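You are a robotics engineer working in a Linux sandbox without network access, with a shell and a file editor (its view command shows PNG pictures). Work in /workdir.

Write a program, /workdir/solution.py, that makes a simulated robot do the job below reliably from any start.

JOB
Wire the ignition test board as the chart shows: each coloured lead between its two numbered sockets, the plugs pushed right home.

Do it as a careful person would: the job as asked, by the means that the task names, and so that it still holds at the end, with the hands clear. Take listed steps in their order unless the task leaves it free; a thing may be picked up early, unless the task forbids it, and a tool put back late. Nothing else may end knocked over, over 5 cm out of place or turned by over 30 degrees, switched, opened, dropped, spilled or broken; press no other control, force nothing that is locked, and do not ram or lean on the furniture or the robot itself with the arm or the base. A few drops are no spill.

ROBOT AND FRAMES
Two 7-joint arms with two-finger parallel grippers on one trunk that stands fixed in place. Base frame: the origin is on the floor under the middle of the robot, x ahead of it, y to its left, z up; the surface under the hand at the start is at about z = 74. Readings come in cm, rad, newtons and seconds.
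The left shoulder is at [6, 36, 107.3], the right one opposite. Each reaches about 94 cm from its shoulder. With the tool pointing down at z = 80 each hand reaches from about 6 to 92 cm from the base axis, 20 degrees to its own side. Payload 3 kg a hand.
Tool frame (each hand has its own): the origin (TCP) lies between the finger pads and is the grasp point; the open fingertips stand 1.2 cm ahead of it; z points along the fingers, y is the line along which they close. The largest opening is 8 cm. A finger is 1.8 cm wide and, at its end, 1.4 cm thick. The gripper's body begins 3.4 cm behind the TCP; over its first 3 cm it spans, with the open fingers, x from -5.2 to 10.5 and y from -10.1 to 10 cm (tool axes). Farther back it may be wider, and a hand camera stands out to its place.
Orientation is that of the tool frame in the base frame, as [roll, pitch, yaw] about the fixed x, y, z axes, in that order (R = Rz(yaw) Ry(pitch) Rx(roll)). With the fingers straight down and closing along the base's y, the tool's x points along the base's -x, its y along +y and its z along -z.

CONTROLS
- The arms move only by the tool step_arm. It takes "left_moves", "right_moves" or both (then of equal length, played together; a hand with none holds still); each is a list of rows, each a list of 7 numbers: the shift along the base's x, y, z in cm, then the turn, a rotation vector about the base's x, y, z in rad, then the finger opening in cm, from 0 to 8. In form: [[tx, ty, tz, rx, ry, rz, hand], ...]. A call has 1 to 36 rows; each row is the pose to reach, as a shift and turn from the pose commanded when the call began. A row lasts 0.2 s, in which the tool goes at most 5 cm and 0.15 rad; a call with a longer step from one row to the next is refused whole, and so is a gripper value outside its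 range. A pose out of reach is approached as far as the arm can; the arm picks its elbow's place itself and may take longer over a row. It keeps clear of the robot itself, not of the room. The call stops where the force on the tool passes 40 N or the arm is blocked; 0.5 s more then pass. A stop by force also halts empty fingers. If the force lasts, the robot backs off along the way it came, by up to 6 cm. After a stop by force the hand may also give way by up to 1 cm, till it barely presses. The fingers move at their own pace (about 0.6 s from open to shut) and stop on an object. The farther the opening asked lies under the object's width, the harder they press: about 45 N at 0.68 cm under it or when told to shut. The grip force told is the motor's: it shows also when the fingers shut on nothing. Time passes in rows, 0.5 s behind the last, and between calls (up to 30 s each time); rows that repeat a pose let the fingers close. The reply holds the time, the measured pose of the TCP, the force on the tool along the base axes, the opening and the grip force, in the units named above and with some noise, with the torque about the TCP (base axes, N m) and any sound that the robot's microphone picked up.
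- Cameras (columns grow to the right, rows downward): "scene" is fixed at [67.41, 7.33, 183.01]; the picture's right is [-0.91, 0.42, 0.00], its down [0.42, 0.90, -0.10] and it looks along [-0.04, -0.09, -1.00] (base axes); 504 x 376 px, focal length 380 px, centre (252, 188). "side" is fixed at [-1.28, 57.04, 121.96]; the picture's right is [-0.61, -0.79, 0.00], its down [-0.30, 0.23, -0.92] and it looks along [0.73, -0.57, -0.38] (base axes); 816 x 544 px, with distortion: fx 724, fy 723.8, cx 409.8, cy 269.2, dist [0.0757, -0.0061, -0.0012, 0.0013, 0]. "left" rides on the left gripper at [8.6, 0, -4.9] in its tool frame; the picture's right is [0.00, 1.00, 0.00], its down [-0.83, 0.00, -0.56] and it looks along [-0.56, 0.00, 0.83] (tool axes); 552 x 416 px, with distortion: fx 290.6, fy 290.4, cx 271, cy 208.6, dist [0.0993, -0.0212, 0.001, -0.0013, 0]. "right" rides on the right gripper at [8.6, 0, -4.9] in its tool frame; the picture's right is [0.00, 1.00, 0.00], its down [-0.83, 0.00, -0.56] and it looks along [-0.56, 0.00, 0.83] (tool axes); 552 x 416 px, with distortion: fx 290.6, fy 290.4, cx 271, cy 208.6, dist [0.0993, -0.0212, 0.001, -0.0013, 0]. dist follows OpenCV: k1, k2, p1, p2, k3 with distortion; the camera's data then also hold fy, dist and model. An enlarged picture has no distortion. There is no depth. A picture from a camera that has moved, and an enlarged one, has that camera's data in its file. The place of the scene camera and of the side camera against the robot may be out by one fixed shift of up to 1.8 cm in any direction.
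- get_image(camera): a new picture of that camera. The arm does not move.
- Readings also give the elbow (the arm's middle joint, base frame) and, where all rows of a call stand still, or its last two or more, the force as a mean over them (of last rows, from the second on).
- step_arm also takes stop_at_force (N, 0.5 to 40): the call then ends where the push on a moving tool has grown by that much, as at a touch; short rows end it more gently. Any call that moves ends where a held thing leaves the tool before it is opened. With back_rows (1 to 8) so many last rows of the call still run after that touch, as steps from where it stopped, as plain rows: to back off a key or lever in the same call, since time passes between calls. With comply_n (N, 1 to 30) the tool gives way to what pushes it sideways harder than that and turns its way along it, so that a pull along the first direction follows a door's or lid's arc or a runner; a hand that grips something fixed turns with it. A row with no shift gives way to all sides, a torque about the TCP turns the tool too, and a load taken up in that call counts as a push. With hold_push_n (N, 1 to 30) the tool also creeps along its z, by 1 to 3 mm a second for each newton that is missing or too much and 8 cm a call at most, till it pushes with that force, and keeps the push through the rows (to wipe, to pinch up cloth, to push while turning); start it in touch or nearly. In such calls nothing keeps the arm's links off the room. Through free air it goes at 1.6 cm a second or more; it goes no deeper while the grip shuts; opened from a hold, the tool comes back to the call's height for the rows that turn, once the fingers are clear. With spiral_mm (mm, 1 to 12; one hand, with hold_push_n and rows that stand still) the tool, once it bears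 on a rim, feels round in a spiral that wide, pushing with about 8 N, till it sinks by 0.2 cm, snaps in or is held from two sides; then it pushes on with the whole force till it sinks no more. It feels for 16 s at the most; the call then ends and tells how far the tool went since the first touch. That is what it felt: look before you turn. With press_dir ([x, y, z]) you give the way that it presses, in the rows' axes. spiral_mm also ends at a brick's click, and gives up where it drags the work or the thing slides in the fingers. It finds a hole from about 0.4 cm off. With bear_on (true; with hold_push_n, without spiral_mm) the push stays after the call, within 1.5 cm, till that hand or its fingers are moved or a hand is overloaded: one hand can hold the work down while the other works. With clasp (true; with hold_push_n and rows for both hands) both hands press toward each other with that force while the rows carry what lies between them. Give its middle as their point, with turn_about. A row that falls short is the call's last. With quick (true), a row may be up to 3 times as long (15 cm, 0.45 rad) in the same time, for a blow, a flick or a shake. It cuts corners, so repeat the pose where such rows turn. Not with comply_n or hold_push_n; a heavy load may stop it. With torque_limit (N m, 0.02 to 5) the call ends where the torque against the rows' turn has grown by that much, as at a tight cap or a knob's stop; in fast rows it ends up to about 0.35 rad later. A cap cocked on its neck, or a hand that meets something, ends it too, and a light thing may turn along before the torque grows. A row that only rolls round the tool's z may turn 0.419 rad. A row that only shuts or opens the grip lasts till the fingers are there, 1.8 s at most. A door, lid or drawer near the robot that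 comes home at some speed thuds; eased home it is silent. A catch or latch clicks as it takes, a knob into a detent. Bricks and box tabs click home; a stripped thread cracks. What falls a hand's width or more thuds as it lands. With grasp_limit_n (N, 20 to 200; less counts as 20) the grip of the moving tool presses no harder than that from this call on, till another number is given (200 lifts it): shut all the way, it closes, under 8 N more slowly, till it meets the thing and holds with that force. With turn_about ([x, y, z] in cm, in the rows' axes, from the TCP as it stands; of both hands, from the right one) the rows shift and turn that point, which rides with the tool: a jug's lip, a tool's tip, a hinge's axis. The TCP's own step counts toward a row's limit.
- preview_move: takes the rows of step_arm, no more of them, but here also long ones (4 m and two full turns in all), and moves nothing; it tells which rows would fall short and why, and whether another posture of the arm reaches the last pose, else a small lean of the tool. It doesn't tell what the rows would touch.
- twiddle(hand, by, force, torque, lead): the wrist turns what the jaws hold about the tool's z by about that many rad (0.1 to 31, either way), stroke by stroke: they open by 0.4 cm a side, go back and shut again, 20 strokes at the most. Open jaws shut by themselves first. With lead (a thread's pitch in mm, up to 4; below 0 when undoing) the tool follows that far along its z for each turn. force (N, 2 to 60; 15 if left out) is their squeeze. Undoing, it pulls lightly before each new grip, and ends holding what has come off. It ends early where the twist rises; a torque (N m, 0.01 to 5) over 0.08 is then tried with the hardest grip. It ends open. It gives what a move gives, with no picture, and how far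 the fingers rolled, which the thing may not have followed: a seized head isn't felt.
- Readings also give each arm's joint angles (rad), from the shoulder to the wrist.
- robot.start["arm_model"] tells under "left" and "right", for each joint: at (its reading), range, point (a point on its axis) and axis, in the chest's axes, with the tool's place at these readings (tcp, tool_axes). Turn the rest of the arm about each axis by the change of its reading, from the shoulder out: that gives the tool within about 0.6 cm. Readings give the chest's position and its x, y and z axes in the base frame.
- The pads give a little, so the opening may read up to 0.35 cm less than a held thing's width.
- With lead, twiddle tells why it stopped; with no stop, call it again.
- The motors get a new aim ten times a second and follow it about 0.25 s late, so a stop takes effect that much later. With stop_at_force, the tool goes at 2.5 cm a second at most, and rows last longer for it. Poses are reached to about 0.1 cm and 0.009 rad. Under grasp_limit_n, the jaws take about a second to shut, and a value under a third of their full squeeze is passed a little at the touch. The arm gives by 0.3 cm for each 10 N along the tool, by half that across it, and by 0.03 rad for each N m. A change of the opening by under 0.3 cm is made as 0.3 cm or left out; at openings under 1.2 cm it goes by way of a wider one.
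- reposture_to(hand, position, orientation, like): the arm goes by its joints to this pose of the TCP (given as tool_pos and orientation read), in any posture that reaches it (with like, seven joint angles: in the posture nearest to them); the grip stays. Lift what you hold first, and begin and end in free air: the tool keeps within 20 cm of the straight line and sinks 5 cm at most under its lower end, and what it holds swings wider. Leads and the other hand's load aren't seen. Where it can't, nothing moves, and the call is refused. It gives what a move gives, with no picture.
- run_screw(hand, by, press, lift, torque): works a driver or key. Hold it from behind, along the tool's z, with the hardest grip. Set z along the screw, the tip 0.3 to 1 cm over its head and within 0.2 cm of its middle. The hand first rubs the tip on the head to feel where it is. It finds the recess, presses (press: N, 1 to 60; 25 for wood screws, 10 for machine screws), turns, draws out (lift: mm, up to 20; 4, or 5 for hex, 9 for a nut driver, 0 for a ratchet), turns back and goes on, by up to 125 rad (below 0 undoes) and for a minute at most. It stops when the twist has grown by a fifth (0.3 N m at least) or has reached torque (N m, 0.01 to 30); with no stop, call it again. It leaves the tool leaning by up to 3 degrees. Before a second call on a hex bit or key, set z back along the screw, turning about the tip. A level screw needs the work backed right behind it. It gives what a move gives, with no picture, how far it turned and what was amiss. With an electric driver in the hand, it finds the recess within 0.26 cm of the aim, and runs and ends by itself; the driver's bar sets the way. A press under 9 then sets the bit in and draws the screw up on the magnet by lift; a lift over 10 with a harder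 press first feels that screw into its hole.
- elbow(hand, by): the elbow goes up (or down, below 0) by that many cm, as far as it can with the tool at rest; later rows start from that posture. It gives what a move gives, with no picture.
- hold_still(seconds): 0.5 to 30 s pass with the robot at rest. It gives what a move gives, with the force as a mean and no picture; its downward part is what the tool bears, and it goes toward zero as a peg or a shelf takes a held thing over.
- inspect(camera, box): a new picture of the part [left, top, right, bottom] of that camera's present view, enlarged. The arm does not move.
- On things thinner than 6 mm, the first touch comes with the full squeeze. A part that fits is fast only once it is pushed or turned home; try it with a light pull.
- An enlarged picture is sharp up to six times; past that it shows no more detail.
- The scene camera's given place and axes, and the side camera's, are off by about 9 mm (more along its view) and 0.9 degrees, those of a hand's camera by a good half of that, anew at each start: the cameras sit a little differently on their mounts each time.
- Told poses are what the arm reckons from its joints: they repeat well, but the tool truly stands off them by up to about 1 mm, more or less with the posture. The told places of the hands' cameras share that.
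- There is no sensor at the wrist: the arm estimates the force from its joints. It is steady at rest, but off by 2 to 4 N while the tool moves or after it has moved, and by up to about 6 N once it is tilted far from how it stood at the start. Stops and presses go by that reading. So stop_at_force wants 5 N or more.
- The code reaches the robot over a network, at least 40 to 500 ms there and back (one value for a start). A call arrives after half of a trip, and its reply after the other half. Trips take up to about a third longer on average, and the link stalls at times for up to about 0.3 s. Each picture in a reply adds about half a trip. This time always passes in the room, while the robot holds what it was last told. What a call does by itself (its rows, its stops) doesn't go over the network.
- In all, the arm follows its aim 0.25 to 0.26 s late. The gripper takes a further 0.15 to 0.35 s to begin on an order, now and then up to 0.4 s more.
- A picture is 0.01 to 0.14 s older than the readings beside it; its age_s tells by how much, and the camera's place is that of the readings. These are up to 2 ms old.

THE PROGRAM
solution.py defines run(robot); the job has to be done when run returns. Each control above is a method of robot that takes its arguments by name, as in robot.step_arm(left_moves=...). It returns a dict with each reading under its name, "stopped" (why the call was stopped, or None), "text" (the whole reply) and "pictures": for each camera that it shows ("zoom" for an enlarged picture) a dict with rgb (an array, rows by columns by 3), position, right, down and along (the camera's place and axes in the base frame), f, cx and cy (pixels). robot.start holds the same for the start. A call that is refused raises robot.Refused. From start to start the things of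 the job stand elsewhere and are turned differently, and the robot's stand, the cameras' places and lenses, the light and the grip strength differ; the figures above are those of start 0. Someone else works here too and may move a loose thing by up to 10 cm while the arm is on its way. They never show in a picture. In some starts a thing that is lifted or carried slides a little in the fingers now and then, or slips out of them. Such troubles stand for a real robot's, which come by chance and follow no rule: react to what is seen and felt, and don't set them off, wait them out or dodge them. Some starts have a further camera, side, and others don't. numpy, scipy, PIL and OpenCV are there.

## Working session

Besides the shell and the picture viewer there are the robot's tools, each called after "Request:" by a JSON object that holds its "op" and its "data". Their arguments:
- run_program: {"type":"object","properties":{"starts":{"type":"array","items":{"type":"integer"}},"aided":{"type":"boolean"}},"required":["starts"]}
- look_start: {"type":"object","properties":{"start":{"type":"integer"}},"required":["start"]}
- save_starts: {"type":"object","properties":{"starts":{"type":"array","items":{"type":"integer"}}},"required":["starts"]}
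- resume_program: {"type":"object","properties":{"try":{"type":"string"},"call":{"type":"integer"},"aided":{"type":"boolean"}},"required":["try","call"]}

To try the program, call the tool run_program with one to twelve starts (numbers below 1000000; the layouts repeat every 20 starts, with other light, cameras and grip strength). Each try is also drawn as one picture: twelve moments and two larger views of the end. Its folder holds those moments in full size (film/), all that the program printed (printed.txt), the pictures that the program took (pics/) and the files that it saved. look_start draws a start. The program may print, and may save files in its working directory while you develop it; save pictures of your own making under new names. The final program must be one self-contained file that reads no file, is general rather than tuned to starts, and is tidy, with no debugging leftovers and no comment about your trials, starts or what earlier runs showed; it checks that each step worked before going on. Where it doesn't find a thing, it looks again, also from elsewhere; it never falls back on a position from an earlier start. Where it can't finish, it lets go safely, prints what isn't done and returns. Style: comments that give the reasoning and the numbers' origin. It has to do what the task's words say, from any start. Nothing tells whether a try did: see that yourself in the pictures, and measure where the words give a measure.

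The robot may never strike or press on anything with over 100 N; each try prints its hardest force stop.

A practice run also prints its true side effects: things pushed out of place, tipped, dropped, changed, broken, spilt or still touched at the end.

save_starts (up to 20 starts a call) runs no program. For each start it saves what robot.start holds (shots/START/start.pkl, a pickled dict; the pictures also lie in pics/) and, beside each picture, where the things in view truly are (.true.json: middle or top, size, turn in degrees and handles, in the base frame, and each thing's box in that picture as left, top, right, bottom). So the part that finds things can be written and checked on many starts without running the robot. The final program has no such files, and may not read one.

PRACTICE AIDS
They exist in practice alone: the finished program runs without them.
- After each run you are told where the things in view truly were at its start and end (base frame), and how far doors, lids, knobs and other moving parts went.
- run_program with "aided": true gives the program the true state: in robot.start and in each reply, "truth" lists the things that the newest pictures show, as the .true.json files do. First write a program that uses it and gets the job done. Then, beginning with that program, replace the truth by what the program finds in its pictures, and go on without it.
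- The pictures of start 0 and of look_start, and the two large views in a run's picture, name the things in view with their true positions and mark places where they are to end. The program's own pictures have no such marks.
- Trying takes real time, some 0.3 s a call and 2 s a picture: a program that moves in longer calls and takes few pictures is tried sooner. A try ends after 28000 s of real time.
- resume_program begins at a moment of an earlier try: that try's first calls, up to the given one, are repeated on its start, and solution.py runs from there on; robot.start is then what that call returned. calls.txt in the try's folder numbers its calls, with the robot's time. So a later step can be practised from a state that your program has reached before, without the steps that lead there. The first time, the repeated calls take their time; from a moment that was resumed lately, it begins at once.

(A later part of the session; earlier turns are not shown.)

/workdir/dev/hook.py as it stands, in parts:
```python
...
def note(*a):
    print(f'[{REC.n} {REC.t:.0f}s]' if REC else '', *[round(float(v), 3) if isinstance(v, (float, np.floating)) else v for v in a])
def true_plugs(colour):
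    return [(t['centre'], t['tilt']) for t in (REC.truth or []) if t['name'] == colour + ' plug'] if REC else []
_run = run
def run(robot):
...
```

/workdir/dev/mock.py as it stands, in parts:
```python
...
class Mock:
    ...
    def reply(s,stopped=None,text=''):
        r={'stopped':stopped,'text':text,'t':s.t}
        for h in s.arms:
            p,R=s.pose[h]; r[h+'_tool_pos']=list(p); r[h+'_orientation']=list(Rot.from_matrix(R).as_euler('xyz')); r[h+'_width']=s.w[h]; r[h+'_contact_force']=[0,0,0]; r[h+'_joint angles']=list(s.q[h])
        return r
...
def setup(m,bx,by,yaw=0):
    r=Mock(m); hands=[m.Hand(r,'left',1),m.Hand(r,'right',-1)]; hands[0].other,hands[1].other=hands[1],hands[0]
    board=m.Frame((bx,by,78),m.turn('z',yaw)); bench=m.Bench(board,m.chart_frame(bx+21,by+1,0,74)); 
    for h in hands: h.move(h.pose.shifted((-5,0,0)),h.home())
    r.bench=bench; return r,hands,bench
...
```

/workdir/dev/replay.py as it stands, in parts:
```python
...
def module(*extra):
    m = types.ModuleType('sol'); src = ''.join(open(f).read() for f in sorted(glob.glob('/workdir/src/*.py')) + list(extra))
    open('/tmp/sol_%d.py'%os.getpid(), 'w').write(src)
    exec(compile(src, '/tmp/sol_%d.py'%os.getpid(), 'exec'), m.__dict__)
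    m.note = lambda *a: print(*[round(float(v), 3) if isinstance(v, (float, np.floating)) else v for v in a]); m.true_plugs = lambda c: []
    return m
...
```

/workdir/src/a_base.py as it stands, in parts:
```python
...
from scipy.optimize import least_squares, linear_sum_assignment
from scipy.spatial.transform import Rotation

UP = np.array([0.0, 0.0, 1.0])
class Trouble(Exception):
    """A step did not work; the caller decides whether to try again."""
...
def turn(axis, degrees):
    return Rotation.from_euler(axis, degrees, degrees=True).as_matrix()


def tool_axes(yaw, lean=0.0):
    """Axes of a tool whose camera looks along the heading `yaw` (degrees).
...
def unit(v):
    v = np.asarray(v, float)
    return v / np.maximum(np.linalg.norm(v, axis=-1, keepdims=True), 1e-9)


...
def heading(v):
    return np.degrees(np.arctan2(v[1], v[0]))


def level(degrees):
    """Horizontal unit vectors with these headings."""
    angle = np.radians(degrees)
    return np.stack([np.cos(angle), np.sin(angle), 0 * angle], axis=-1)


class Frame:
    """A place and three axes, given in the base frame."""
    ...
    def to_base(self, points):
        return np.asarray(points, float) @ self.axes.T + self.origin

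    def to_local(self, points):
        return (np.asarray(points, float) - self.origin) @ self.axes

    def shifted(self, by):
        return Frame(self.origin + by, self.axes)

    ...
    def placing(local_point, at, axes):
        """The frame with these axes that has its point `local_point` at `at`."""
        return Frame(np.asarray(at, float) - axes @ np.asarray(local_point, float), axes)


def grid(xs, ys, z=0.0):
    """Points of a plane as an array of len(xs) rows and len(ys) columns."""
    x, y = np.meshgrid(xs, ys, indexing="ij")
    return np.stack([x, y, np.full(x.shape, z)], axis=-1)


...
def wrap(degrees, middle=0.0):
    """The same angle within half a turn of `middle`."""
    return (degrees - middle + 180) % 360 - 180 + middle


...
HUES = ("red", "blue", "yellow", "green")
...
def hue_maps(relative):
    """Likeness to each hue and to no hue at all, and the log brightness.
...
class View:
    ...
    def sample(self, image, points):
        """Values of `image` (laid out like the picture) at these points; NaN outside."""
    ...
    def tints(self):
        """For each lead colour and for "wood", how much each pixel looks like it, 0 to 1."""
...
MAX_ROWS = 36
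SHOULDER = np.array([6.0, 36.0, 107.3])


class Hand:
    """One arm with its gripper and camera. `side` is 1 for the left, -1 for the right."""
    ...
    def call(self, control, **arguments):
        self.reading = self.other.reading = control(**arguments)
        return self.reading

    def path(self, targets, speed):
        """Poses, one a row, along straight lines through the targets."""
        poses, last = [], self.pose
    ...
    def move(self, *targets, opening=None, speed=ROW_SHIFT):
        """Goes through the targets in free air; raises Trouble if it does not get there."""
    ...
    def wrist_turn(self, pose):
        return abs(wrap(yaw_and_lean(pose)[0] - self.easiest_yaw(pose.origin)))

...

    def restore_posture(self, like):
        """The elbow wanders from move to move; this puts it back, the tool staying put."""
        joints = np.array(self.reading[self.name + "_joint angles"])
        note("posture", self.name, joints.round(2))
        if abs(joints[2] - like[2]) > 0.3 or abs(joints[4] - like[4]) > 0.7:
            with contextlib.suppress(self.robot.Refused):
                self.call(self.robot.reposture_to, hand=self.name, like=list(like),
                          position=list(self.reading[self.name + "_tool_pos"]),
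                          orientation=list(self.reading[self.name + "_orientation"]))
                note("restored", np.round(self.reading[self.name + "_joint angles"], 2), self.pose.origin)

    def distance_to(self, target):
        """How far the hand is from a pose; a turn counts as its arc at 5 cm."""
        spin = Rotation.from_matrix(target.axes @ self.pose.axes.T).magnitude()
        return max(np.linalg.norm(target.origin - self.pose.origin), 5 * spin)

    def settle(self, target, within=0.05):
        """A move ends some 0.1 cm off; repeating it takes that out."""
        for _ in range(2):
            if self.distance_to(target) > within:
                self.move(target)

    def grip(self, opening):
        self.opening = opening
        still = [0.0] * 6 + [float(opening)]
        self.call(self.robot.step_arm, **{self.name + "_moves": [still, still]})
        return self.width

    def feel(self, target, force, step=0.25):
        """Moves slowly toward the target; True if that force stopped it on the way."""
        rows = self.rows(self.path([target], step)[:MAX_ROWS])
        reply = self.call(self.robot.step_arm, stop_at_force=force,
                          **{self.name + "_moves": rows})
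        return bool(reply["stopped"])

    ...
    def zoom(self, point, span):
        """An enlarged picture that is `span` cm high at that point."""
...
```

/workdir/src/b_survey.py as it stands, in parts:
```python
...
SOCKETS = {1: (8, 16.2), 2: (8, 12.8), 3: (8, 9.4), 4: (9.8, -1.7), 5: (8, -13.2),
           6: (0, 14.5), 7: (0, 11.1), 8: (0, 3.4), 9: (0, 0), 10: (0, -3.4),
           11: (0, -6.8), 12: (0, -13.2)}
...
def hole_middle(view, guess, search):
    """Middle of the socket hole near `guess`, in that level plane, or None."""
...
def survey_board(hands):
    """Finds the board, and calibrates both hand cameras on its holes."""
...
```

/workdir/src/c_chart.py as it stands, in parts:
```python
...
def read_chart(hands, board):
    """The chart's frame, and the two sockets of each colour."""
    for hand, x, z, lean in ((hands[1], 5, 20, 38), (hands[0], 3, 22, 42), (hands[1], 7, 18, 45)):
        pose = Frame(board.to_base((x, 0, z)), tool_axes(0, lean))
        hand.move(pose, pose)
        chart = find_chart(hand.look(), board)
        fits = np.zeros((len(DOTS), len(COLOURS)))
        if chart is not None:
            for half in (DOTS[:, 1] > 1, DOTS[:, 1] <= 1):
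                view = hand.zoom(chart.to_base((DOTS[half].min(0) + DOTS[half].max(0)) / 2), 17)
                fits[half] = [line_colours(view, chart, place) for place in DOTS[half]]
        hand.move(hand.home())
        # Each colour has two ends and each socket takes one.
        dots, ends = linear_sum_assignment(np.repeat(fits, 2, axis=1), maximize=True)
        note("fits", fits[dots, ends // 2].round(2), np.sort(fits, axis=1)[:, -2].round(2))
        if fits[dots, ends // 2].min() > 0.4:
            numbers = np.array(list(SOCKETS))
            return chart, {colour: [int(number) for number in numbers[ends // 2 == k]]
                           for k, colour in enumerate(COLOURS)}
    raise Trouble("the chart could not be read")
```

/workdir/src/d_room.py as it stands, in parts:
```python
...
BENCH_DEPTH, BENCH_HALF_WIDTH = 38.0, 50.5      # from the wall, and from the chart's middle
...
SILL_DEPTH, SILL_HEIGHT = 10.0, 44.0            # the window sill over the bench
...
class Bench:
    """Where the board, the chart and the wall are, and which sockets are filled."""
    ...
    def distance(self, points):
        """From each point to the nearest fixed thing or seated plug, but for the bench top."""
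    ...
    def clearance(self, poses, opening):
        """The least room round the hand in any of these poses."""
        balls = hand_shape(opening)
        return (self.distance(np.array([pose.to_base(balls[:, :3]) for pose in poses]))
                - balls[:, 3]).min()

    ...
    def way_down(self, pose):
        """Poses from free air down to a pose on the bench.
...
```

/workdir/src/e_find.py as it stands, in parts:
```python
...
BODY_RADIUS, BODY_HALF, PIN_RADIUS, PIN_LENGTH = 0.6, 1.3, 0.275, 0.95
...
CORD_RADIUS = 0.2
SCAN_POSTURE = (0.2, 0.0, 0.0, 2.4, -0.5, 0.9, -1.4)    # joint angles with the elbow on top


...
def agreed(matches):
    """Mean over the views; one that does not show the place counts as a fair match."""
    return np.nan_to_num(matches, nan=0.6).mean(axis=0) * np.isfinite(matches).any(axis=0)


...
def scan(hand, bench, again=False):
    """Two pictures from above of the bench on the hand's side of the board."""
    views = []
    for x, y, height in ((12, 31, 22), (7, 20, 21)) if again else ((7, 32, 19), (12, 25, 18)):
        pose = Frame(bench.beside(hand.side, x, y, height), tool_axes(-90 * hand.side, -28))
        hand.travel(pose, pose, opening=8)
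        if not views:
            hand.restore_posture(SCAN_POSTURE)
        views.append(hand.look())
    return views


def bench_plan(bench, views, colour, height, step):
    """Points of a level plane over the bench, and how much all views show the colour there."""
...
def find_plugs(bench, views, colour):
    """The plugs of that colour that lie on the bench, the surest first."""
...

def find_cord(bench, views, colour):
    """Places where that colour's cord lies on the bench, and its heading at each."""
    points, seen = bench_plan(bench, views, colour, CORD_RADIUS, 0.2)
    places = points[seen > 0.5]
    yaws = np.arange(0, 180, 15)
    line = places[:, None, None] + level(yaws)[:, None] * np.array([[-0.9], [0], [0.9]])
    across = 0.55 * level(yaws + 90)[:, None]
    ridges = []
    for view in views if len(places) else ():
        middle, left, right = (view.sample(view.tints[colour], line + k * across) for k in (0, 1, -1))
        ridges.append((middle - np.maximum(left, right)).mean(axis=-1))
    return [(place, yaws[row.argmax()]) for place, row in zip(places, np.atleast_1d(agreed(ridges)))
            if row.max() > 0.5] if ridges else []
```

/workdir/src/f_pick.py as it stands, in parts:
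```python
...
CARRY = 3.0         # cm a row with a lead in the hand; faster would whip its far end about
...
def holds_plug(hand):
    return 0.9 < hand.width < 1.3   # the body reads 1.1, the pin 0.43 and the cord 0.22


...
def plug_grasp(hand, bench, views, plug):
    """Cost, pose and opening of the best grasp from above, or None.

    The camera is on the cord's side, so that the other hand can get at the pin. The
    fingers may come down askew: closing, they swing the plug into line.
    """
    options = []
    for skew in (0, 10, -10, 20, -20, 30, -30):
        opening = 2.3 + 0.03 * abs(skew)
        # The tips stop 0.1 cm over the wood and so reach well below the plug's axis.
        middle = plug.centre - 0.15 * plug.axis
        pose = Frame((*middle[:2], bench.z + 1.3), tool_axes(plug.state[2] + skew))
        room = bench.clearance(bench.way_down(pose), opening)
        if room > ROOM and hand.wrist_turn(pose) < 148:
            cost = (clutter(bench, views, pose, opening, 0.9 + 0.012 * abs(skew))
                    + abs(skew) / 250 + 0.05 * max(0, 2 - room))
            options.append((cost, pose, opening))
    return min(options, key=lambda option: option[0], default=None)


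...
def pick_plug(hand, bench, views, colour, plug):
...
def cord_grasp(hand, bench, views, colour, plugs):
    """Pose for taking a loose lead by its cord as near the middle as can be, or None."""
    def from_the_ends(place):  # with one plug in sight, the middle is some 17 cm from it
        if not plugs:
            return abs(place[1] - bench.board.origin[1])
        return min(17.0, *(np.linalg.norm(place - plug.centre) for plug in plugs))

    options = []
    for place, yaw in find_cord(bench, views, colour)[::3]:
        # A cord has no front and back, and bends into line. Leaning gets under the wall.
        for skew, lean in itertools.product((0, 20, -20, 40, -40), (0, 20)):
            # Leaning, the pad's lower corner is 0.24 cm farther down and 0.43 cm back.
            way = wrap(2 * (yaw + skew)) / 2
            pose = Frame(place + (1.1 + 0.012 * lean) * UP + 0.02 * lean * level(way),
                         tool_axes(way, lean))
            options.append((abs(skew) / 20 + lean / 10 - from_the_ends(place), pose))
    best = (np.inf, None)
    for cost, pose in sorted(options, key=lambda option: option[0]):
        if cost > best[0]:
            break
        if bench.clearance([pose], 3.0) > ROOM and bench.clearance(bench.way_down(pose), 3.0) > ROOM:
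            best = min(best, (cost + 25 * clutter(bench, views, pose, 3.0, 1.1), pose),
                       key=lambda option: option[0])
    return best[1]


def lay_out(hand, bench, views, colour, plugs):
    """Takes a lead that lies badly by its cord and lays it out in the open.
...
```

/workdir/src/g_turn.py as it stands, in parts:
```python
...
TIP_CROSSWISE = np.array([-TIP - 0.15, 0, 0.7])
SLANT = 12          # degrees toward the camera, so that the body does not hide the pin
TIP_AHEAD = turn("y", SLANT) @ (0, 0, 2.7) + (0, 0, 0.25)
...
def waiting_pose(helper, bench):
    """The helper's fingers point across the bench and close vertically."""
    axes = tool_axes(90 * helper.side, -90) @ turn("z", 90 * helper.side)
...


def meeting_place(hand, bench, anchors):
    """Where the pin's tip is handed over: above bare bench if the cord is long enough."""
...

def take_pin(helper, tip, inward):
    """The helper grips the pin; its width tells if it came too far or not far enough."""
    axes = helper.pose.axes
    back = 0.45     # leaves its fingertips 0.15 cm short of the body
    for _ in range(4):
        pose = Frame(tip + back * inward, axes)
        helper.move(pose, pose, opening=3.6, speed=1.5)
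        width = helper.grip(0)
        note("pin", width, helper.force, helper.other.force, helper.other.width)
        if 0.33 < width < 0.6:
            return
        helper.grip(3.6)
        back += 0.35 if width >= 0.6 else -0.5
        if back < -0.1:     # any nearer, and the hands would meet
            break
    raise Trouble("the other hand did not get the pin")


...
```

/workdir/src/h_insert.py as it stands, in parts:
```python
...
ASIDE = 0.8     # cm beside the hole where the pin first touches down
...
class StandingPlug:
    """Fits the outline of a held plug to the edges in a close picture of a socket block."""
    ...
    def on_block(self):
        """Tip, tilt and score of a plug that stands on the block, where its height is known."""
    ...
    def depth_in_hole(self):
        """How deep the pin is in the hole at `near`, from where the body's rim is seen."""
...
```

```bash
cd /workdir && cat >> src/h_insert.py <<'EOF'


def touch_place(bench, socket, axes):
    """Beside the hole as the camera sees it, and away from the printed number."""
    return bench.hole(socket) + np.copysign(ASIDE, axes[:, 1] @ bench.board.axes[:, 0]) * axes[:, 1]


def socket_yaw(hand, bench, socket, lean, tip, avoid):
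    """The best heading from which the hand can fill a socket and see its hole."""
    hole, options = bench.hole(socket), []
    for yaw in range(-180, 180, 10):
        axes = tool_axes(yaw, lean)
        home = Frame.placing(tip, hole - PIN_LENGTH * UP, axes)
        beside = Frame.placing(tip, touch_place(bench, socket, axes), axes)
        room = bench.clearance([home, beside, home.shifted(8 * UP)], 1.9)
        sight = np.linspace(hole, beside.to_base(CAMERA), 20)[3:]
        room = min(room, bench.distance(sight).min())
        if room > 0.2 and hand.wrist_turn(home) < 128:
            # The cord leaves on the side away from the camera; outward suits it best.
            options.append((abs(wrap(yaw - 40 * hand.side)) / 90 - min(room, 0.9)
                            + sum(abs(wrap(yaw - other)) < 25 for other in avoid), yaw))
    note("yaws", socket, lean, [(float(round(c, 2)), y) for c, y in sorted(options)[:3]])
    if not options:
        raise Trouble(f"there is no room at socket {socket} with the plug held like this")
    return min(options)[1]


def close_view(hand, hole):
    return hand.zoom(hole + 0.7 * UP, 4.0)


def body_colour(view, tip):
    """The colour of the plug in the fingers, from the side that faces the camera."""
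    toward = level(heading(view.camera.origin - tip))
    patch = tip + 0.5 * toward + grid(np.linspace(-0.3, 0.3, 7), np.linspace(1.2, 2.0, 7)) @ np.array(
        [np.cross(UP, toward), UP, UP])
    hues, light = hue_maps(np.nanmedian(view.sample(view.rgb, patch), axis=(0, 1)) / view.hand.cream)
    note("body", {k: round(float(v), 2) for k, v in hues.items() if v > 0}, light)
    best = max(HUES, key=hues.get)
    return best if hues[best] > 0.5 else "white" if light > -0.8 else "black"


def push_home(hand, hole, mouth):
    """Pushes the pin in from the pose that has it in the hole's mouth; True if it is home."""
    for force in (25, 33):  # a plug snaps in at under 20 N
        hand.feel(Frame((*hand.pose.origin[:2], mouth.origin[2] - 3.0), mouth.axes), force)
        snapped, travel = "snap" in hand.reading["text"], mouth.origin[2] - hand.pose.origin[2]
        depth, score = StandingPlug(close_view(hand, hole), hole).depth_in_hole()
        note("push", snapped, hand.pose.origin - mouth.origin, depth, score, hand.force, hand.width, true_plugs(COLOUR))
        if travel > 0.75 and (snapped or depth > PIN_LENGTH - 0.08 and score > 0.5):
            return True
        if min(travel, depth) < 0.55:   # any less, and it would fall over when let go
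            return False
        # It is jammed askew or has slid in the fingers; a new grip cures both.
        hand.grip(1.7)
        again = Frame.placing(TIP_AHEAD, hole - depth * UP, mouth.axes)
        again.origin[:2] = mouth.origin[:2]
        hand.move(again, again)
        hand.grip(0)
        mouth = again.shifted(depth * UP)
    return False


def insert(hand, bench, socket, colour):
    """Feels for the block, looks how the pin stands to the hole, and pushes it home."""
    hole, lean, tip, hidden_from = bench.hole(socket), SLANT, TIP_AHEAD, []
    for _ in range(5):
        yaw = socket_yaw(hand, bench, socket, lean, tip, hidden_from)
        axes = tool_axes(yaw, lean)
        beside = Frame.placing(tip, touch_place(bench, socket, axes), axes)
        way = [beside.shifted(1.2 * UP)] * 2
        if hand.distance_to(beside) > 3:
            over = beside.shifted(13 * UP)
            # Upright first, or the wrist would swing round toward the chart.
            way = [Frame((hand.pose.origin + over.origin) / 2, tool_axes(45 * hand.side, -10))
                   if hand.pose.origin[2] > over.origin[2] else hand.pose.shifted(12 * UP), over] + way
        hand.travel(*way, speed=CARRY)
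        if not holds_plug(hand):
            raise Trouble("the plug slipped out")
        if not hand.feel(beside.shifted(-1.2 * UP), 6, step=0.2):
            raise Trouble("the pin did not meet the block")
        touching, view = hand.pose, close_view(hand, hole)
        expected = touching.to_base(tip)
        place, tilt, score = StandingPlug(view, np.array([*expected[:2], hole[2]])).on_block()
        seen = hole_middle(view, hole, 0.5)
        note("tip", None if seen is None else seen - hole, (place - expected) @ turn("z", yaw), tilt, score, hand.width, true_plugs(COLOUR))
        hand.move(touching.shifted(0.45 * UP))
        # A good fit scores over 0.55. A touch far too high is on a cord or another plug.
        if score < 0.48 or expected[2] - hole[2] > 0.9 or seen is None and len(hidden_from) < 2:
            hidden_from.append(yaw)
            continue
        if body_colour(view, place) != colour:
            raise Trouble(f"the plug in the hand is not {colour}")
        tip = touching.to_local(place)
        if abs(tilt) > 3:   # more would jam the pin half way
            lean += tilt
            if not -15 < lean < 25:
                raise Trouble("the plug has turned too far in the fingers")
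            continue
        seen = hole if seen is None else seen
        mouth = Frame(touching.origin + seen - place, axes)
        hand.move(mouth.shifted(0.4 * UP), mouth.shifted(0.4 * UP))
        hand.settle(mouth.shifted(0.4 * UP))
        if push_home(hand, seen, mouth):
            bench.seated[socket] = hand, Frame.placing(TIP_AHEAD, seen - PIN_LENGTH * UP, axes)
            hand.grip(1.9)
            hand.move(hand.pose.shifted(6 * UP), hand.pose.shifted(16 * UP), speed=CARRY)
            return
        hand.move(mouth.shifted(0.6 * UP), speed=0.5)
    raise Trouble(f"the pin did not go into socket {socket}")


def unplug(hand, bench, socket):
    """Takes a seated plug from behind, as it was put in, and draws it out."""
    _, pose = bench.seated[socket]
    hand.travel(pose.shifted(16 * UP), pose.shifted(5 * UP), opening=3.6)
    hand.move(pose.shifted(2.5 * UP), opening=2.2)
    hand.feel(pose, 14, step=0.5)
    hand.grip(0)
    note("unplug", hand.width, hand.distance_to(pose))
    if hand.width > 0.9:
        hand.move(pose.shifted(2 * UP), speed=0.4)
    del bench.seated[socket]    # an empty grip means that it was out already
    hand.move(pose.shifted(12 * UP), speed=CARRY)
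    if not holds_plug(hand):
        raise Trouble(f"the plug in socket {socket} could not be taken")


def empty_sockets(hand, bench):
    """The sockets whose hole shows in either of two pictures from straight above."""
    empty = set()
    for y in (9, -8):
        pose = Frame(bench.board.to_base((9, y, 21)), tool_axes(0, -32))
        hand.travel(pose, pose, opening=8)
        view = hand.zoom(bench.board.to_base((4, y, 0)), 22)
        empty |= {socket for socket in SOCKETS if hole_middle(view, bench.hole(socket), 0.4) is not None}
    note("empty", empty)
    return empty
EOF
cat > src/i_main.py <<'EOF'

# ---------------------------------------------------------------- the job

def let_go(hand, bench):
    """After a step that failed: lays down what the hand holds and gets it into free air."""
    if hand.opening == 0 and hand.width < 0.1:
        hand.grip(2.0)
    if hand.pose.origin[2] < bench.z + 14:
        hand.move(*bench.way_down(hand.pose)[-2::-1], speed=CARRY)
    if hand.opening == 0:
        pose = Frame(bench.beside(hand.side, 7, 34, 3.6), tool_axes(-45 * hand.side))
        way = bench.way_down(pose)
        hand.travel(*way[:-1], speed=CARRY)
        hand.feel(pose, 10, step=0.5)
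        hand.grip(3.0)
        hand.move(*way[-2::-1])


def plug_in_one(hand, bench, colour, sockets, misses):
    """Fills one more of a lead's sockets, or lays the lead so that the next try can."""
    free = [socket for socket in sockets if socket not in bench.seated]
    filled = [socket for socket in sockets if socket in bench.seated]
    for again in (False, True):
        views = scan(hand, bench, again)
        plugs = find_plugs(bench, views, colour)[:len(free)]
        if plugs:
            break
    grasps = [(grasp[0] - plug.match, k) for k, plug in enumerate(plugs)
              if (grasp := plug_grasp(hand, bench, views, plug))]
    note("grasps", grasps, misses)
    landing = landing_place(hand, bench, views, colour)
    if grasps and misses % 3 < 2:
        pick_plug(hand, bench, views, colour, plugs[min(grasps)[1]])
        if not filled:
            land_far_end(hand, bench, landing, -90 * hand.side, -7)
        turn_plug(hand, bench, [bench.hole(socket) for socket in filled])
        insert(hand, bench, free[0], colour)
    elif filled:    # the loose end is out of reach, but its own cord can fetch it
        unplug(hand, bench, filled[0])
        land_far_end(hand, bench, landing, 60 * hand.side, 5)
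        insert(hand, bench, filled[0], colour)
    else:
        lay_out(hand, bench, views, colour, plugs)


def wire_lead(hand, bench, colour, sockets):
    global COLOUR; COLOUR = colour
    # The socket on the hand's own side first: the loose end then stays beside the board.
    sockets = sorted(sockets, key=lambda socket: -hand.side * SOCKETS[socket][1])
    misses = 0
    for _ in range(10):
        if all(socket in bench.seated for socket in sockets):
            return
        try:
            plug_in_one(hand, bench, colour, sockets, misses)
            misses = 0
        except Trouble as trouble:
            print(f"{colour} lead: {trouble}")
            note("TROUBLE", hand.pose.origin, hand.width)
            misses += 1
            with contextlib.suppress(Trouble):
                withdraw(hand.other, bench)
            with contextlib.suppress(Trouble):
                let_go(hand, bench)


def share_leads(hands, bench, wiring):
    """The unfinished leads of each hand, from the front of the bench to the back."""
    todo = [colour for colour, sockets in wiring.items() if not set(sockets) <= set(bench.seated)]
    seen = {}
    for hand in hands:
        views = scan(hand, bench)
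        hand.travel(hand.home())
        for colour in todo:
            plugs = find_plugs(bench, views, colour)[:2]
            holder = [bench.seated[socket][0] for socket in wiring[colour] if socket in bench.seated]
            # Where no plug shows, the side with more of the cord wins.
            weight = (sum(plug.match for plug in plugs) + 10 * (hand in holder)
                      + 1e-4 * len(find_cord(bench, views, colour, [])) * (not plugs))
            if weight >= seen.get(colour, (0,))[0]:
                seen[colour] = weight, hand, min((plug.centre[0] for plug in plugs), default=bench.wall)
    return {hand: sorted((colour for colour in todo if seen[colour][1] is hand),
                         key=lambda colour: seen[colour][2]) for hand in hands}


def wire_board(hands, bench, wiring):
    for _ in range(3):  # later rounds redo what a snagged cord has pulled out
        for hand, colours in share_leads(hands, bench, wiring).items():
            note("share", hand.name, colours)
            if colours:
                hand.other.move(waiting_pose(hand.other, bench))
                for colour in colours:
                    wire_lead(hand, bench, colour, wiring[colour])
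                hand.other.move(hand.other.home())
                hand.travel(hand.home())
        for socket in empty_sockets(hands[1], bench):
            bench.seated.pop(socket, None)
        hands[1].travel(hands[1].home())
        if len(bench.seated) == len(SOCKETS):
            return
    raise Trouble(f"no plug in sockets {sorted(set(SOCKETS) - set(bench.seated))}")


def run(robot):
    hands = [Hand(robot, "left", 1), Hand(robot, "right", -1)]
    hands[0].other, hands[1].other = hands[1], hands[0]
    try:
        for hand in hands:
            hand.move(hand.pose.shifted((-5, 0, 0)), hand.home())
        board = survey_board(hands)
        chart, wiring = read_chart(hands, board)
        print("The chart says:", wiring)
        save_cal(board, hands, chart)
        wire_board(hands, Bench(board, chart), wiring)
        print("All twelve plugs are home.")
    except Trouble as trouble:
        print("Not done:", trouble)
        for hand in hands:
            with contextlib.suppress(Trouble):
                hand.grip(4.0)
                hand.move(hand.pose.shifted(max(0, 96 - hand.pose.origin[2]) * UP), hand.home())
EOF
python3 - <<'EOF'
import re
def sub(f,a,b):
    s=open(f).read(); assert a in s,(f,a); open(f,'w').write(s.replace(a,b,1))
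A='/workdir/src/a_base.py'
s=open(A).read()
i=s.index('    def restore_posture'); j=s.index('    def distance_to')
s=s[:i]+'''    def raise_elbow(self):
        """Close to the shoulder the arm swings its elbow aside; this puts it back on top."""
        wrist = self.pose.to_base((0, 0, -21))
        aside = unit(np.cross(UP, wrist - self.shoulder))
        off = (self.reading[self.name + "_elbow"] - self.shoulder) @ aside
        if abs(off) > 10:
            with contextlib.suppress(Trouble):
                self.call(self.robot.elbow, hand=self.name, by=25)
            note("elbow", self.name, off, (self.reading[self.name + "_elbow"] - self.shoulder) @ aside, self.reading[self.name + "_joint angles"])

'''+s[j:]
open(A,'w').write(s)
sub(A,'''        self.reading = self.other.reading = control(**arguments)
        return''','''        try:
            self.reading = self.other.reading = control(**arguments)
        except self.robot.Refused as refusal:
            raise Trouble(f"{self.name} hand: {refusal}") from refusal
        return''')
sub(A,'SHOULDER = np.array([6.0, 36.0, 107.3])\n','SHOULDER = np.array([6.0, 36.0, 107.3])\nCAMERA = np.array([8.6, 0.0, -4.9])     # in the tool frame\n')
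sub(A,'from scipy.spatial.transform','from scipy.sparse.csgraph import dijkstra\nfrom scipy.spatial.distance import cdist\nfrom scipy.spatial.transform')
E='/workdir/src/e_find.py'
sub(E,'SCAN_POSTURE = (0.2, 0.0, 0.0, 2.4, -0.5, 0.9, -1.4)    # joint angles with the elbow on top\n','')
sub(E,'hand.restore_posture(SCAN_POSTURE)','hand.raise_elbow()')
s=open(E).read(); i=s.index('def find_cord')
s=s[:i]+'''def find_cord(bench, views, colour, plugs):
    """Places where that colour's cord lies, each with its heading and its way to a plug.

    Shadows and other dark cords can look black, so only what joins a plug counts.
    With no plug in sight, the distance from the board stands in for that way.
    """
    points, seen = bench_plan(bench, views, colour, CORD_RADIUS, 0.2)
    places = points[seen > 0.5][::2]
    if not len(places):
        return []
    yaws = np.arange(0, 180, 15)
    line = places[:, None, None] + level(yaws)[:, None] * np.array([[-0.9], [0], [0.9]])
    across = 0.55 * level(yaws + 90)[:, None]
    ridges = []
    for view in views:
        middle, left, right = (view.sample(view.tints[colour], line + k * across) for k in (0, 1, -1))
        ridges.append((middle - np.maximum(left, right)).mean(axis=-1))
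    ridges = agreed(ridges)
    sure = ridges.max(axis=1) > 0.5
    places, yaws = places[sure], yaws[ridges[sure].argmax(axis=1)]
    ways = abs(places[:, 1] - bench.board.origin[1]) - 25
    if plugs:
        nodes = np.vstack([plug.centre - 3 * plug.axis for plug in plugs] + [places])
        gaps = cdist(nodes, nodes)
        ways = dijkstra(gaps * (gaps < 1.6), indices=range(len(plugs)), min_only=True)[len(plugs):]
    return [found for found in zip(places, yaws, ways) if np.isfinite(found[2])]
'''
open(E,'w').write(s)
F='/workdir/src/f_pick.py'
s=open(F).read()
i=s.index('    def from_the_ends'); j=s.index('        # A cord has no front')
s=s[:i]+'''    options = []
    for place, yaw, from_plug in find_cord(bench, views, colour, plugs)[::2]:
'''+s[j:]
s=s.replace('lean / 10 - from_the_ends(place), pose))','lean / 4 + abs(from_plug - 18), pose))')
s+='''

def landing_place(hand, bench, views, colour):
    """Bare wood far enough from the board for a plug to be taken whichever way it points.

    That is 29 cm from the middle line; the plug lands 12 cm farther out, since it
    falls toward the board and its cord draws it on.
    """
    def cost(x):
        points = bench.beside(hand.side, x, 38, 0.3) + grid(np.arange(-4, 4.1, 0.25), np.arange(-5, 5.1, 0.25))
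        free = [view.sample(view.tints["wood"] + view.tints[colour], points) for view in views]
        return 1 - np.minimum(np.nan_to_num(np.fmax.reduce(free), nan=1), 1).mean() + 0.004 * abs(x - 7)

    nearest = bench.wall - BENCH_DEPTH + 6.5 - bench.board.origin[0]
    x = min(np.arange(nearest, 10.1, 0.5), key=cost)
    note("landing", x, cost(x), nearest)
    return bench.beside(hand.side, x, 41, 0)


def land_far_end(hand, bench, landing, yaw, overhang):
    """Lifts the lead till its other plug hangs free, and sets that down at `landing`.

    The cord arches out of the hand and hangs `overhang` cm toward the heading `yaw`.
    The far plug is then 39 cm under the fingers.
    """
    high = Frame(landing - overhang * level(yaw) + 43 * UP, tool_axes(yaw))
    high.origin[0] = min(high.origin[0], bench.wall - SILL_DEPTH - 11.5)
    rise = Frame((*hand.pose.origin[:2], bench.z + 30), high.axes)
    hand.travel(rise, *[high] * 6, speed=CARRY)
    hand.raise_elbow()
    if not holds_plug(hand):
        raise Trouble("the plug slipped out")
    hand.move(high.shifted(-5 * UP), high.shifted((0, -3 * hand.side, -12)), speed=1.5)
'''
open(F,'w').write(s)
G='/workdir/src/g_turn.py'
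s=open(G).read()
s=re.sub(r'WAITING_POSTURE = .*\n','',s)
i=s.index('def take_pin')
s=s[:i]+'''def withdraw(helper, bench):
    """The helper lets go, backs off along its fingers, and waits."""
    waiting = waiting_pose(helper, bench)
    if helper.distance_to(waiting) > 1:
        helper.grip(3.6)
        back = helper.pose.shifted((0, 3 * helper.side, 0))
        helper.move(back, back.shifted((0, 5 * helper.side, 7)), waiting)


def take_pin(helper, tip, inward):
    """The helper grips the pin, and tells where its tip really is.

    The width shows if the fingers came too far or not far enough.
    """
    axes = helper.pose.axes
    shift = 0.0
    while -0.55 < shift < 1.1:  # any nearer, and the hands would meet
        # This leaves the fingertips 0.15 cm short of the body.
        pose = Frame(tip + (shift + 0.45) * inward, axes)
        helper.move(pose, pose, opening=3.6, speed=1.5)
        width = helper.grip(0)
        note("pin", width, helper.force, helper.other.force, helper.other.width)
        if 0.33 < width < 0.6:
            return tip + shift * inward
        helper.grip(3.6)
        if width >= 0.6 > shift + 0.6 or width <= 0.33 < shift:
            break
        shift += 0.35 if width >= 0.6 else -0.5
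    raise Trouble("the other hand did not get the pin")


def turn_plug(hand, bench, anchors):
    """Takes the plug again so that it points along the fingers."""
    helper, side = hand.other, hand.side
    tip, inward = meeting_place(hand, bench, anchors), np.array([0.0, -side, 0.0])
    offering = Frame.placing(TIP_CROSSWISE, tip, tool_axes(-90 * side))
    hand.travel(offering, offering, speed=CARRY)
    hand.raise_elbow()
    near = Frame(tip + 3.5 * inward, waiting_pose(helper, bench).axes)
    helper.raise_elbow()
    helper.move(near.shifted(5 * inward + 7 * UP), near, opening=3.6)
    if not holds_plug(hand):
        raise Trouble("the plug slipped out")
    helper.zoom(tip - 2 * inward, 7); note("meet", tip, true_plugs(COLOUR))
    tip = take_pin(helper, tip, inward)
    hand.grip(3.0)
    # Up and out, half a roll to bring the camera on top, and in from behind.
    out = tip - 6 * inward + 5 * UP
    behind = Frame.placing(TIP_AHEAD, tip, tool_axes(90 * side, SLANT - 90))
    hand.move(offering.shifted(2.5 * UP),
              *[Frame(out, tool_axes(-90 * side, 45) @ turn("z", -roll * side))
                for roll in (0, 90, 180)], opening=5.0)
    hand.move(Frame(tip - 3.4 * inward + 0.6 * UP, tool_axes(90 * side, -60)), behind, behind)
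    hand.grip(0)
    note("regripped", hand.width, hand.force, helper.force, hand.distance_to(behind))
    withdraw(helper, bench)
    if not holds_plug(hand):
        raise Trouble("the plug could not be taken from behind")
'''
open(G,'w').write(s)
sub('/workdir/src/c_chart.py','((hands[1], 5, 20, 38), (hands[0], 3, 22, 42), (hands[1], 7, 18, 45))','((hands[0], 3, 22, 42), (hands[1], 2, 22, 42), (hands[1], 5, 20, 45))')
s=open('/workdir/dev/hook.py').read()
s=s.replace('_run = run','''def save_cal(board, hands, chart):
    _pickle.dump((board.origin, board.axes, {h.name: h.mount_error for h in hands}, {h.name: h.cream for h in hands}, chart.origin, chart.axes), open('cal.pkl', 'wb'))
_run = run''')
open('/workdir/dev/hook.py','w').write(s)
EOF
sed -n 1,200p dev/mock.py
```

```text
import sys; sys.path.insert(0,'dev')
from replay import *
from kin import *
from scipy.spatial import cKDTree
import traceback
class Mock:
    class Refused(Exception): pass
    def __init__(s,m):
        s.m=m; s.arms={h:Arm(h) for h in('left','right')}; s.q={h:a.at.copy() for h,a in s.arms.items()}; s.w={'left':8.,'right':8.}; s.t=0; s.bench=None; s.log={}
        s.pose={h:a.fk(s.q[h])[:2] for h,a in s.arms.items()}; s.start=s.reply(); s.start['pictures']={h:s.pic(h) for h in s.arms}; s.start['arm_model']=S['arm_model']; s.shut=lambda h:1.1; s.contact=lambda *a:None
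    def pic(s,h):
        p,R=s.pose[h]; return dict(rgb=np.zeros((416,552,3),np.uint8)+100,position=p+R@[8.6,0,-4.9],right=R@[0,1,0],down=R@[-.83,0,-.56],along=R@[-.56,0,.83],f=290,cx=271,cy=208)
    def reply(s,stopped=None,text=''):
        r={'stopped':stopped,'text':text,'t':s.t}
        for h in s.arms:
            p,R=s.pose[h]; r[h+'_tool_pos']=list(p); r[h+'_orientation']=list(Rot.from_matrix(R).as_euler('xyz')); r[h+'_width']=s.w[h]; r[h+'_contact_force']=[0,0,0]; r[h+'_joint angles']=list(s.q[h])
        return r
    def get_image(s,camera): s.t+=.3; return {'pictures':{camera:s.pic(camera)}}
    def inspect(s,camera,box): s.t+=.3; return {'pictures':{'zoom':s.pic(camera)}}
    def reposture_to(s,hand,position,orientation,like):
        s.q[hand],e=s.arms[hand].ik(*s.pose[hand],like,np.array(like)); s.t+=3; return s.reply()
    def hold_still(s,seconds): s.t+=seconds; return s.reply()
    def rec(s,k,v,info=''):
        f=[x.name for x in traceback.extract_stack() if '/tmp/sol' in x.filename and x.name not in('move','call','travel','feel','grip','settle')]; k=(k,f[-1] if f else '?')
        if k not in s.log or v<s.log[k][0]: s.log[k]=(round(float(v),2),info)
    def step_arm(s,**kw):
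        h='left' if 'left_moves' in kw else 'right'; rows=kw[h+'_moves']; assert 1<=len(rows)<=36; p0,R0=s.pose[h]; a=s.arms[h]; s.t+=.8; o='left' if h=='right' else 'right'
        for r in rows:
            p=p0+r[:3]; R=Rot.from_rotvec(r[3:6]).as_matrix()@R0; pl,Rl=s.pose[h]; sp=Rot.from_matrix(Rl.T@R).as_rotvec()
            assert np.linalg.norm(p-pl)<5 and (np.linalg.norm(sp)<.15 or (np.linalg.norm(sp[:2])<1e-3 and abs(sp[2])<.419)),(p-pl,sp)
            s.q[h],e=a.ik(p,R,s.q[h],it=12); s.pose[h]=(p,R); s.t+=.2; s.w[h]=r[6] if r[6]>0 else s.shut(h)
            mg=np.minimum(s.q[h]-a.rng[:,0],a.rng[:,1]-s.q[h]); s.rec('joint',mg.min(),f'{h} j{mg.argmin()+1} {p.round(0)}')
            if e>.01: s.rec('ik',-e,f'{h} {p.round(0)}')
            if s.bench:
                m=s.m; s.rec('room',s.bench.clearance([m.Frame(p,R)],round(s.w[h],1)),f'{h} {p.round(1)}')
                if np.linalg.norm(p-s.pose[o][0])<45:
                    A,B=m.hand_shape(round(s.w[h],1)),m.hand_shape(round(s.w[o],1)); pa=m.Frame(p,R).to_base(A[:,:3]); pb=m.Frame(*s.pose[o]).to_base(B[:,:3])
                    s.rec('hands',(np.linalg.norm(pa[:,None]-pb,axis=-1)-A[:,3:]-B[:,3]).min(),f'{h} {p.round(1)}')
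            if 'stop_at_force' in kw and s.contact(h,kw,p,R): return s.reply('force')
        return s.reply()
def setup(m,bx,by,yaw=0):
    r=Mock(m); hands=[m.Hand(r,'left',1),m.Hand(r,'right',-1)]; hands[0].other,hands[1].other=hands[1],hands[0]
    board=m.Frame((bx,by,78),m.turn('z',yaw)); bench=m.Bench(board,m.chart_frame(bx+21,by+1,0,74)); 
    for h in hands: h.move(h.pose.shifted((-5,0,0)),h.home())
    r.bench=bench; return r,hands,bench
if __name__=='__main__':
  m=module(); m.note=lambda *a: print(*a) if a[0] in sys.argv[1:] else None; m.COLOUR='red'
  for bx,by in((32,-14),(32,6),(55.5,-14),(55.5,8),(41,8)):
    r,hands,bench=setup(m,bx,by)
    W={'red':[1,8],'blue':[2,9],'white':[6,3],'yellow':[5,7],'green':[12,10],'black':[11,4]}
    m.hole_middle=lambda v,h,s:h; m.find_tip=lambda v,e:(e,0,1)
    for k,(c,socks) in enumerate(W.items()):
        hand=hands[k//3]
        if k%3==0: hand.move(hand.home()); hand.other.move(hand.other.home(),m.waiting_pose(hand.other,bench))
        for j,sk in enumerate(socks):
            r.shut=lambda h: 1.1 if h==hand.name else .43
            views=m.scan(hand,bench)
            class P: pass
            p=P(); p.centre=bench.beside(hand.side,[3,12,7][k%3]+4*j,28,.6); yw=-90*hand.side+[20,-20][j]; p.axis=m.level(yw); p.state=[0,0,yw]; p.matches=[1]
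            m.Plug=lambda *a:p
            r.contact=lambda *a:None
            m.pick_plug(hand,bench,views,c,p); m.turn_plug(hand,bench,[bench.hole(s) for s in socks if s in bench.seated])
            r.contact=lambda h,kw,pp,R: (pp+R@m.TIP_AHEAD)[2]<(78.01 if kw['stop_at_force']==6 else 77.1)
            m.insert(hand,bench,sk)
        k%3==2 and print(c,round(r.t),r.q['left'].round(1),r.q['right'].round(1))
    for k,v in sorted(r.log.items()):
        if v[0]<{'joint':.2,'room':1.5,'hands':4,'ik':1}[k[0]]: print('  ',k,v)
```

```bash
cd /workdir && python3 - <<'EOF'
def sub(f,a,b):
    s=open(f).read(); assert a in s,(f,a); open(f,'w').write(s.replace(a,b,1))
G='/workdir/src/g_turn.py'
sub(G,'''    while -0.55 < shift < 1.1:  # any nearer, and the hands would meet
''','''    for _ in range(4):
''')
sub(G,'''        if width >= 0.6 > shift + 0.6 or width <= 0.33 < shift:
            break
        shift += 0.35 if width >= 0.6 else -0.5
''','''        shift += 0.35 if width >= 0.6 else -0.5
        if shift < -0.55:   # any nearer, and the hands would meet
            break
''')
sub('/workdir/src/i_main.py','''    if hand.opening == 0 and hand.width < 0.1:
        hand.grip(2.0)
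''','''    if hand.opening == 0 and (hand.width < 0.1 or hand.pose.origin[2] < bench.z + 2.5):
        hand.grip(hand.width + 1.5)
''')
M='/workdir/dev/mock.py'
s=open(M).read()
s=s.replace("r[h+'_joint angles']=list(s.q[h])","r[h+'_joint angles']=list(s.q[h]); r[h+'_elbow']=np.array([6,36*(1 if h=='left' else -1),139.])")
s=s.replace("return s.reply('force')","return s.reply('force','snap')")
i=s.index("if __name__")
s=s[:i]+'''if __name__=='__main__':
  m=module(); m.note=lambda *a: print(*a) if a[0] in sys.argv[1:] else None; m.COLOUR='red'
  for bx,by in((32,-14),(55.5,8),(55.5,-14),(41,8)):
    r,hands,bench=setup(m,bx,by)
    W={'red':[1,8],'blue':[2,9],'white':[6,3],'yellow':[5,7],'green':[12,10],'black':[11,4]}
    m.hole_middle=lambda v,h,s:h if s>.45 else None
    class SP:
        def __init__(s,v,n): s.n=n
        def on_block(s): return s.n,0,1
        def depth_in_hole(s): return .95,1
    m.StandingPlug=SP; m.body_colour=lambda v,t:m.COLOUR; m.find_cord=lambda *a:[]
    calls=[0]
    def find_plugs(bench,views,c):
        hand=views[0].hand; k=list(W).index(c)
        if hand is not hands[k//3]: return []
        r.shut=lambda h: 1.1 if h==hand.name else .43
        j=sum(s in bench.seated for s in W[c]); calls[0]+=1
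        if j and c in('blue','green') and calls[0]%5: return []
        class P: pass
        p=P(); p.centre=bench.beside(hand.side,[3,12,20][k%3] if not j else 7,28+9*j,.6); yw=[-90,60][j]*hand.side; p.axis=m.level(yw); p.state=[0,0,yw]; p.matches=[1]; p.match=1
        m.Plug=lambda *a:p
        return [p]
    m.find_plugs=find_plugs
    r.contact=lambda h,kw,pp,R: (pp+R@m.TIP_AHEAD)[2]<{6:78.01,25:77.1}.get(kw['stop_at_force'],0)
    m.wire_board(hands,bench,W); print(bx,by,round(r.t))
    for k,v in sorted(r.log.items()):
        if v[0]<{'joint':.1,'room':1.5,'hands':4,'ik':1}[k[0]]: print('  ',k,v)
'''
open(M,'w').write(s)
EOF
timeout 550 python3 dev/mock.py TROUBLE 2>&1 | tail -70
```

```text
   ('ik', 'scan') (-0.08, 'right [ 32. -28.  96.]')
   ('ik', 'take_pin') (-1.05, 'left [ 41. -39.  96.]')
   ('ik', 'turn_plug') (-0.87, 'left [ 41. -36.  96.]')
   ('ik', 'unplug') (-0.14, 'right [ 32. -27.  92.]')
   ('ik', 'withdraw') (-1.05, 'left [ 41. -39.  96.]')
   ('joint', 'close_at') (0.0, 'right j3 [ 52. -42.  75.]')
   ('joint', 'insert') (0.0, 'right j1 [ 34. -10.  94.]')
   ('joint', 'land_far_end') (0.0, 'right j4 [ 32. -27.  94.]')
   ('joint', 'pick_plug') (0.05, 'right j3 [ 52. -42.  77.]')
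   ('joint', 'push_home') (0.06, 'right j4 [ 32. -27.  81.]')
   ('joint', 'scan') (0.0, 'right j1 [33. -7. 96.]')
   ('joint', 'take_pin') (0.0, 'left j1 [ 41. -37.  96.]')
   ('joint', 'turn_plug') (0.0, 'left j2 [ 43.  -9. 103.]')
   ('joint', 'unplug') (0.0, 'right j4 [ 33. -28.  96.]')
   ('joint', 'wire_board') (0.05, 'right j1 [ 42. -20.  97.]')
   ('joint', 'withdraw') (0.0, 'left j1 [ 41. -39.  96.]')
   ('room', 'close_at') (0.95, 'left [52.  14.2 75.3]')
   ('room', 'empty_sockets') (-5.52, 'right [41. -5. 99.]')
   ('room', 'insert') (0.27, 'right [ 41.7 -15.7  80. ]')
   ('room', 'pick_plug') (1.13, 'left [52.  14.2 77. ]')
   ('room', 'push_home') (0.27, 'right [ 41.7 -15.7  80. ]')
   ('room', 'reach_down') (0.93, 'left [42.3 15.  91.8]')
   ('room', 'share_leads') (1.09, 'left [43.  25.5 97. ]')
   ('room', 'unplug') (-0.05, 'right [ 32.  -27.2  80. ]')
   ('room', 'wire_board') (-3.37, 'right [ 41.2 -25.6  99.6]')
55.5 8 871
   ('hands', 'take_pin') (0.67, 'left [ 64.5 -11.4  96. ]')
   ('hands', 'turn_plug') (0.91, 'right [ 64.5 -14.2  96.7]')
   ('hands', 'withdraw') (1.44, 'left [ 64.5 -11.4  96. ]')
   ('ik', 'empty_sockets') (-0.31, 'right [64. 17. 99.]')
   ('ik', 'wire_board') (-1.9, 'right [ 42. -40. 102.]')
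   ('joint', 'wire_board') (0.0, 'right j4 [62. -4. 99.]')
   ('room', 'close_at') (0.95, 'left [75.5 36.2 75.3]')
   ('room', 'empty_sockets') (-5.52, 'right [64.5 17.  99. ]')
   ('room', 'insert') (0.27, 'right [65.2  6.3 80. ]')
   ('room', 'pick_plug') (1.13, 'left [75.5 36.2 77. ]')
   ('room', 'push_home') (0.27, 'right [65.2  6.3 80. ]')
   ('room', 'reach_down') (0.95, 'left [65.8 37.  91.8]')
   ('room', 'unplug') (-0.05, 'right [55.5 -5.2 80. ]')
   ('room', 'wire_board') (-2.42, 'right [62.5 -3.6 99.3]')
55.5 -14 872
   ('hands', 'take_pin') (0.67, 'left [ 53.5 -33.3  96. ]')
   ('hands', 'turn_plug') (0.91, 'right [ 53.5 -36.2  96.7]')
   ('hands', 'withdraw') (1.44, 'left [ 53.5 -33.3  96. ]')
   ('room', 'close_at') (0.95, 'left [75.5 14.2 75.3]')
   ('room', 'empty_sockets') (-5.52, 'right [64.5 -5.  99. ]')
   ('room', 'insert') (0.27, 'right [ 65.2 -15.7  80. ]')
   ('room', 'pick_plug') (1.13, 'left [75.5 14.2 77. ]')
   ('room', 'push_home') (0.27, 'right [ 65.2 -15.7  80. ]')
   ('room', 'reach_down') (0.95, 'left [65.8 15.  91.8]')
   ('room', 'unplug') (-0.05, 'right [ 55.5 -27.2  80. ]')
   ('room', 'wire_board') (-0.64, 'right [ 61.3 -24.6  99.4]')
41 8 868
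   ('hands', 'take_pin') (0.67, 'left [ 50.  -11.4  96. ]')
   ('hands', 'turn_plug') (0.91, 'right [ 50.  -14.2  96.7]')
   ('hands', 'withdraw') (1.44, 'left [ 50.  -11.4  96. ]')
   ('ik', 'take_pin') (-0.03, 'left [ 50. -17.  96.]')
   ('ik', 'turn_plug') (-0.03, 'left [ 50. -14.  96.]')
   ('joint', 'take_pin') (0.0, 'left j1 [ 50. -15.  96.]')
   ('joint', 'turn_plug') (0.0, 'left j1 [ 50.  -8. 103.]')
   ('joint', 'wire_board') (0.0, 'left j3 [ 44.  41. 103.]')
   ('joint', 'withdraw') (0.0, 'left j1 [ 50. -17.  96.]')
   ('room', 'close_at') (0.95, 'left [61.  36.2 75.3]')
   ('room', 'empty_sockets') (-5.52, 'right [50. 17. 99.]')
   ('room', 'insert') (0.27, 'right [50.7  6.3 80. ]')
   ('room', 'pick_plug') (1.13, 'left [61.  36.2 77. ]')
   ('room', 'push_home') (0.27, 'right [50.7  6.3 80. ]')
   ('room', 'reach_down') (0.95, 'right [ 51.3 -21.   91.8]')
   ('room', 'unplug') (-0.05, 'right [41.  -5.2 80. ]')
   ('room', 'wire_board') (-3.56, 'right [49.2 -4.  99.3]')
```

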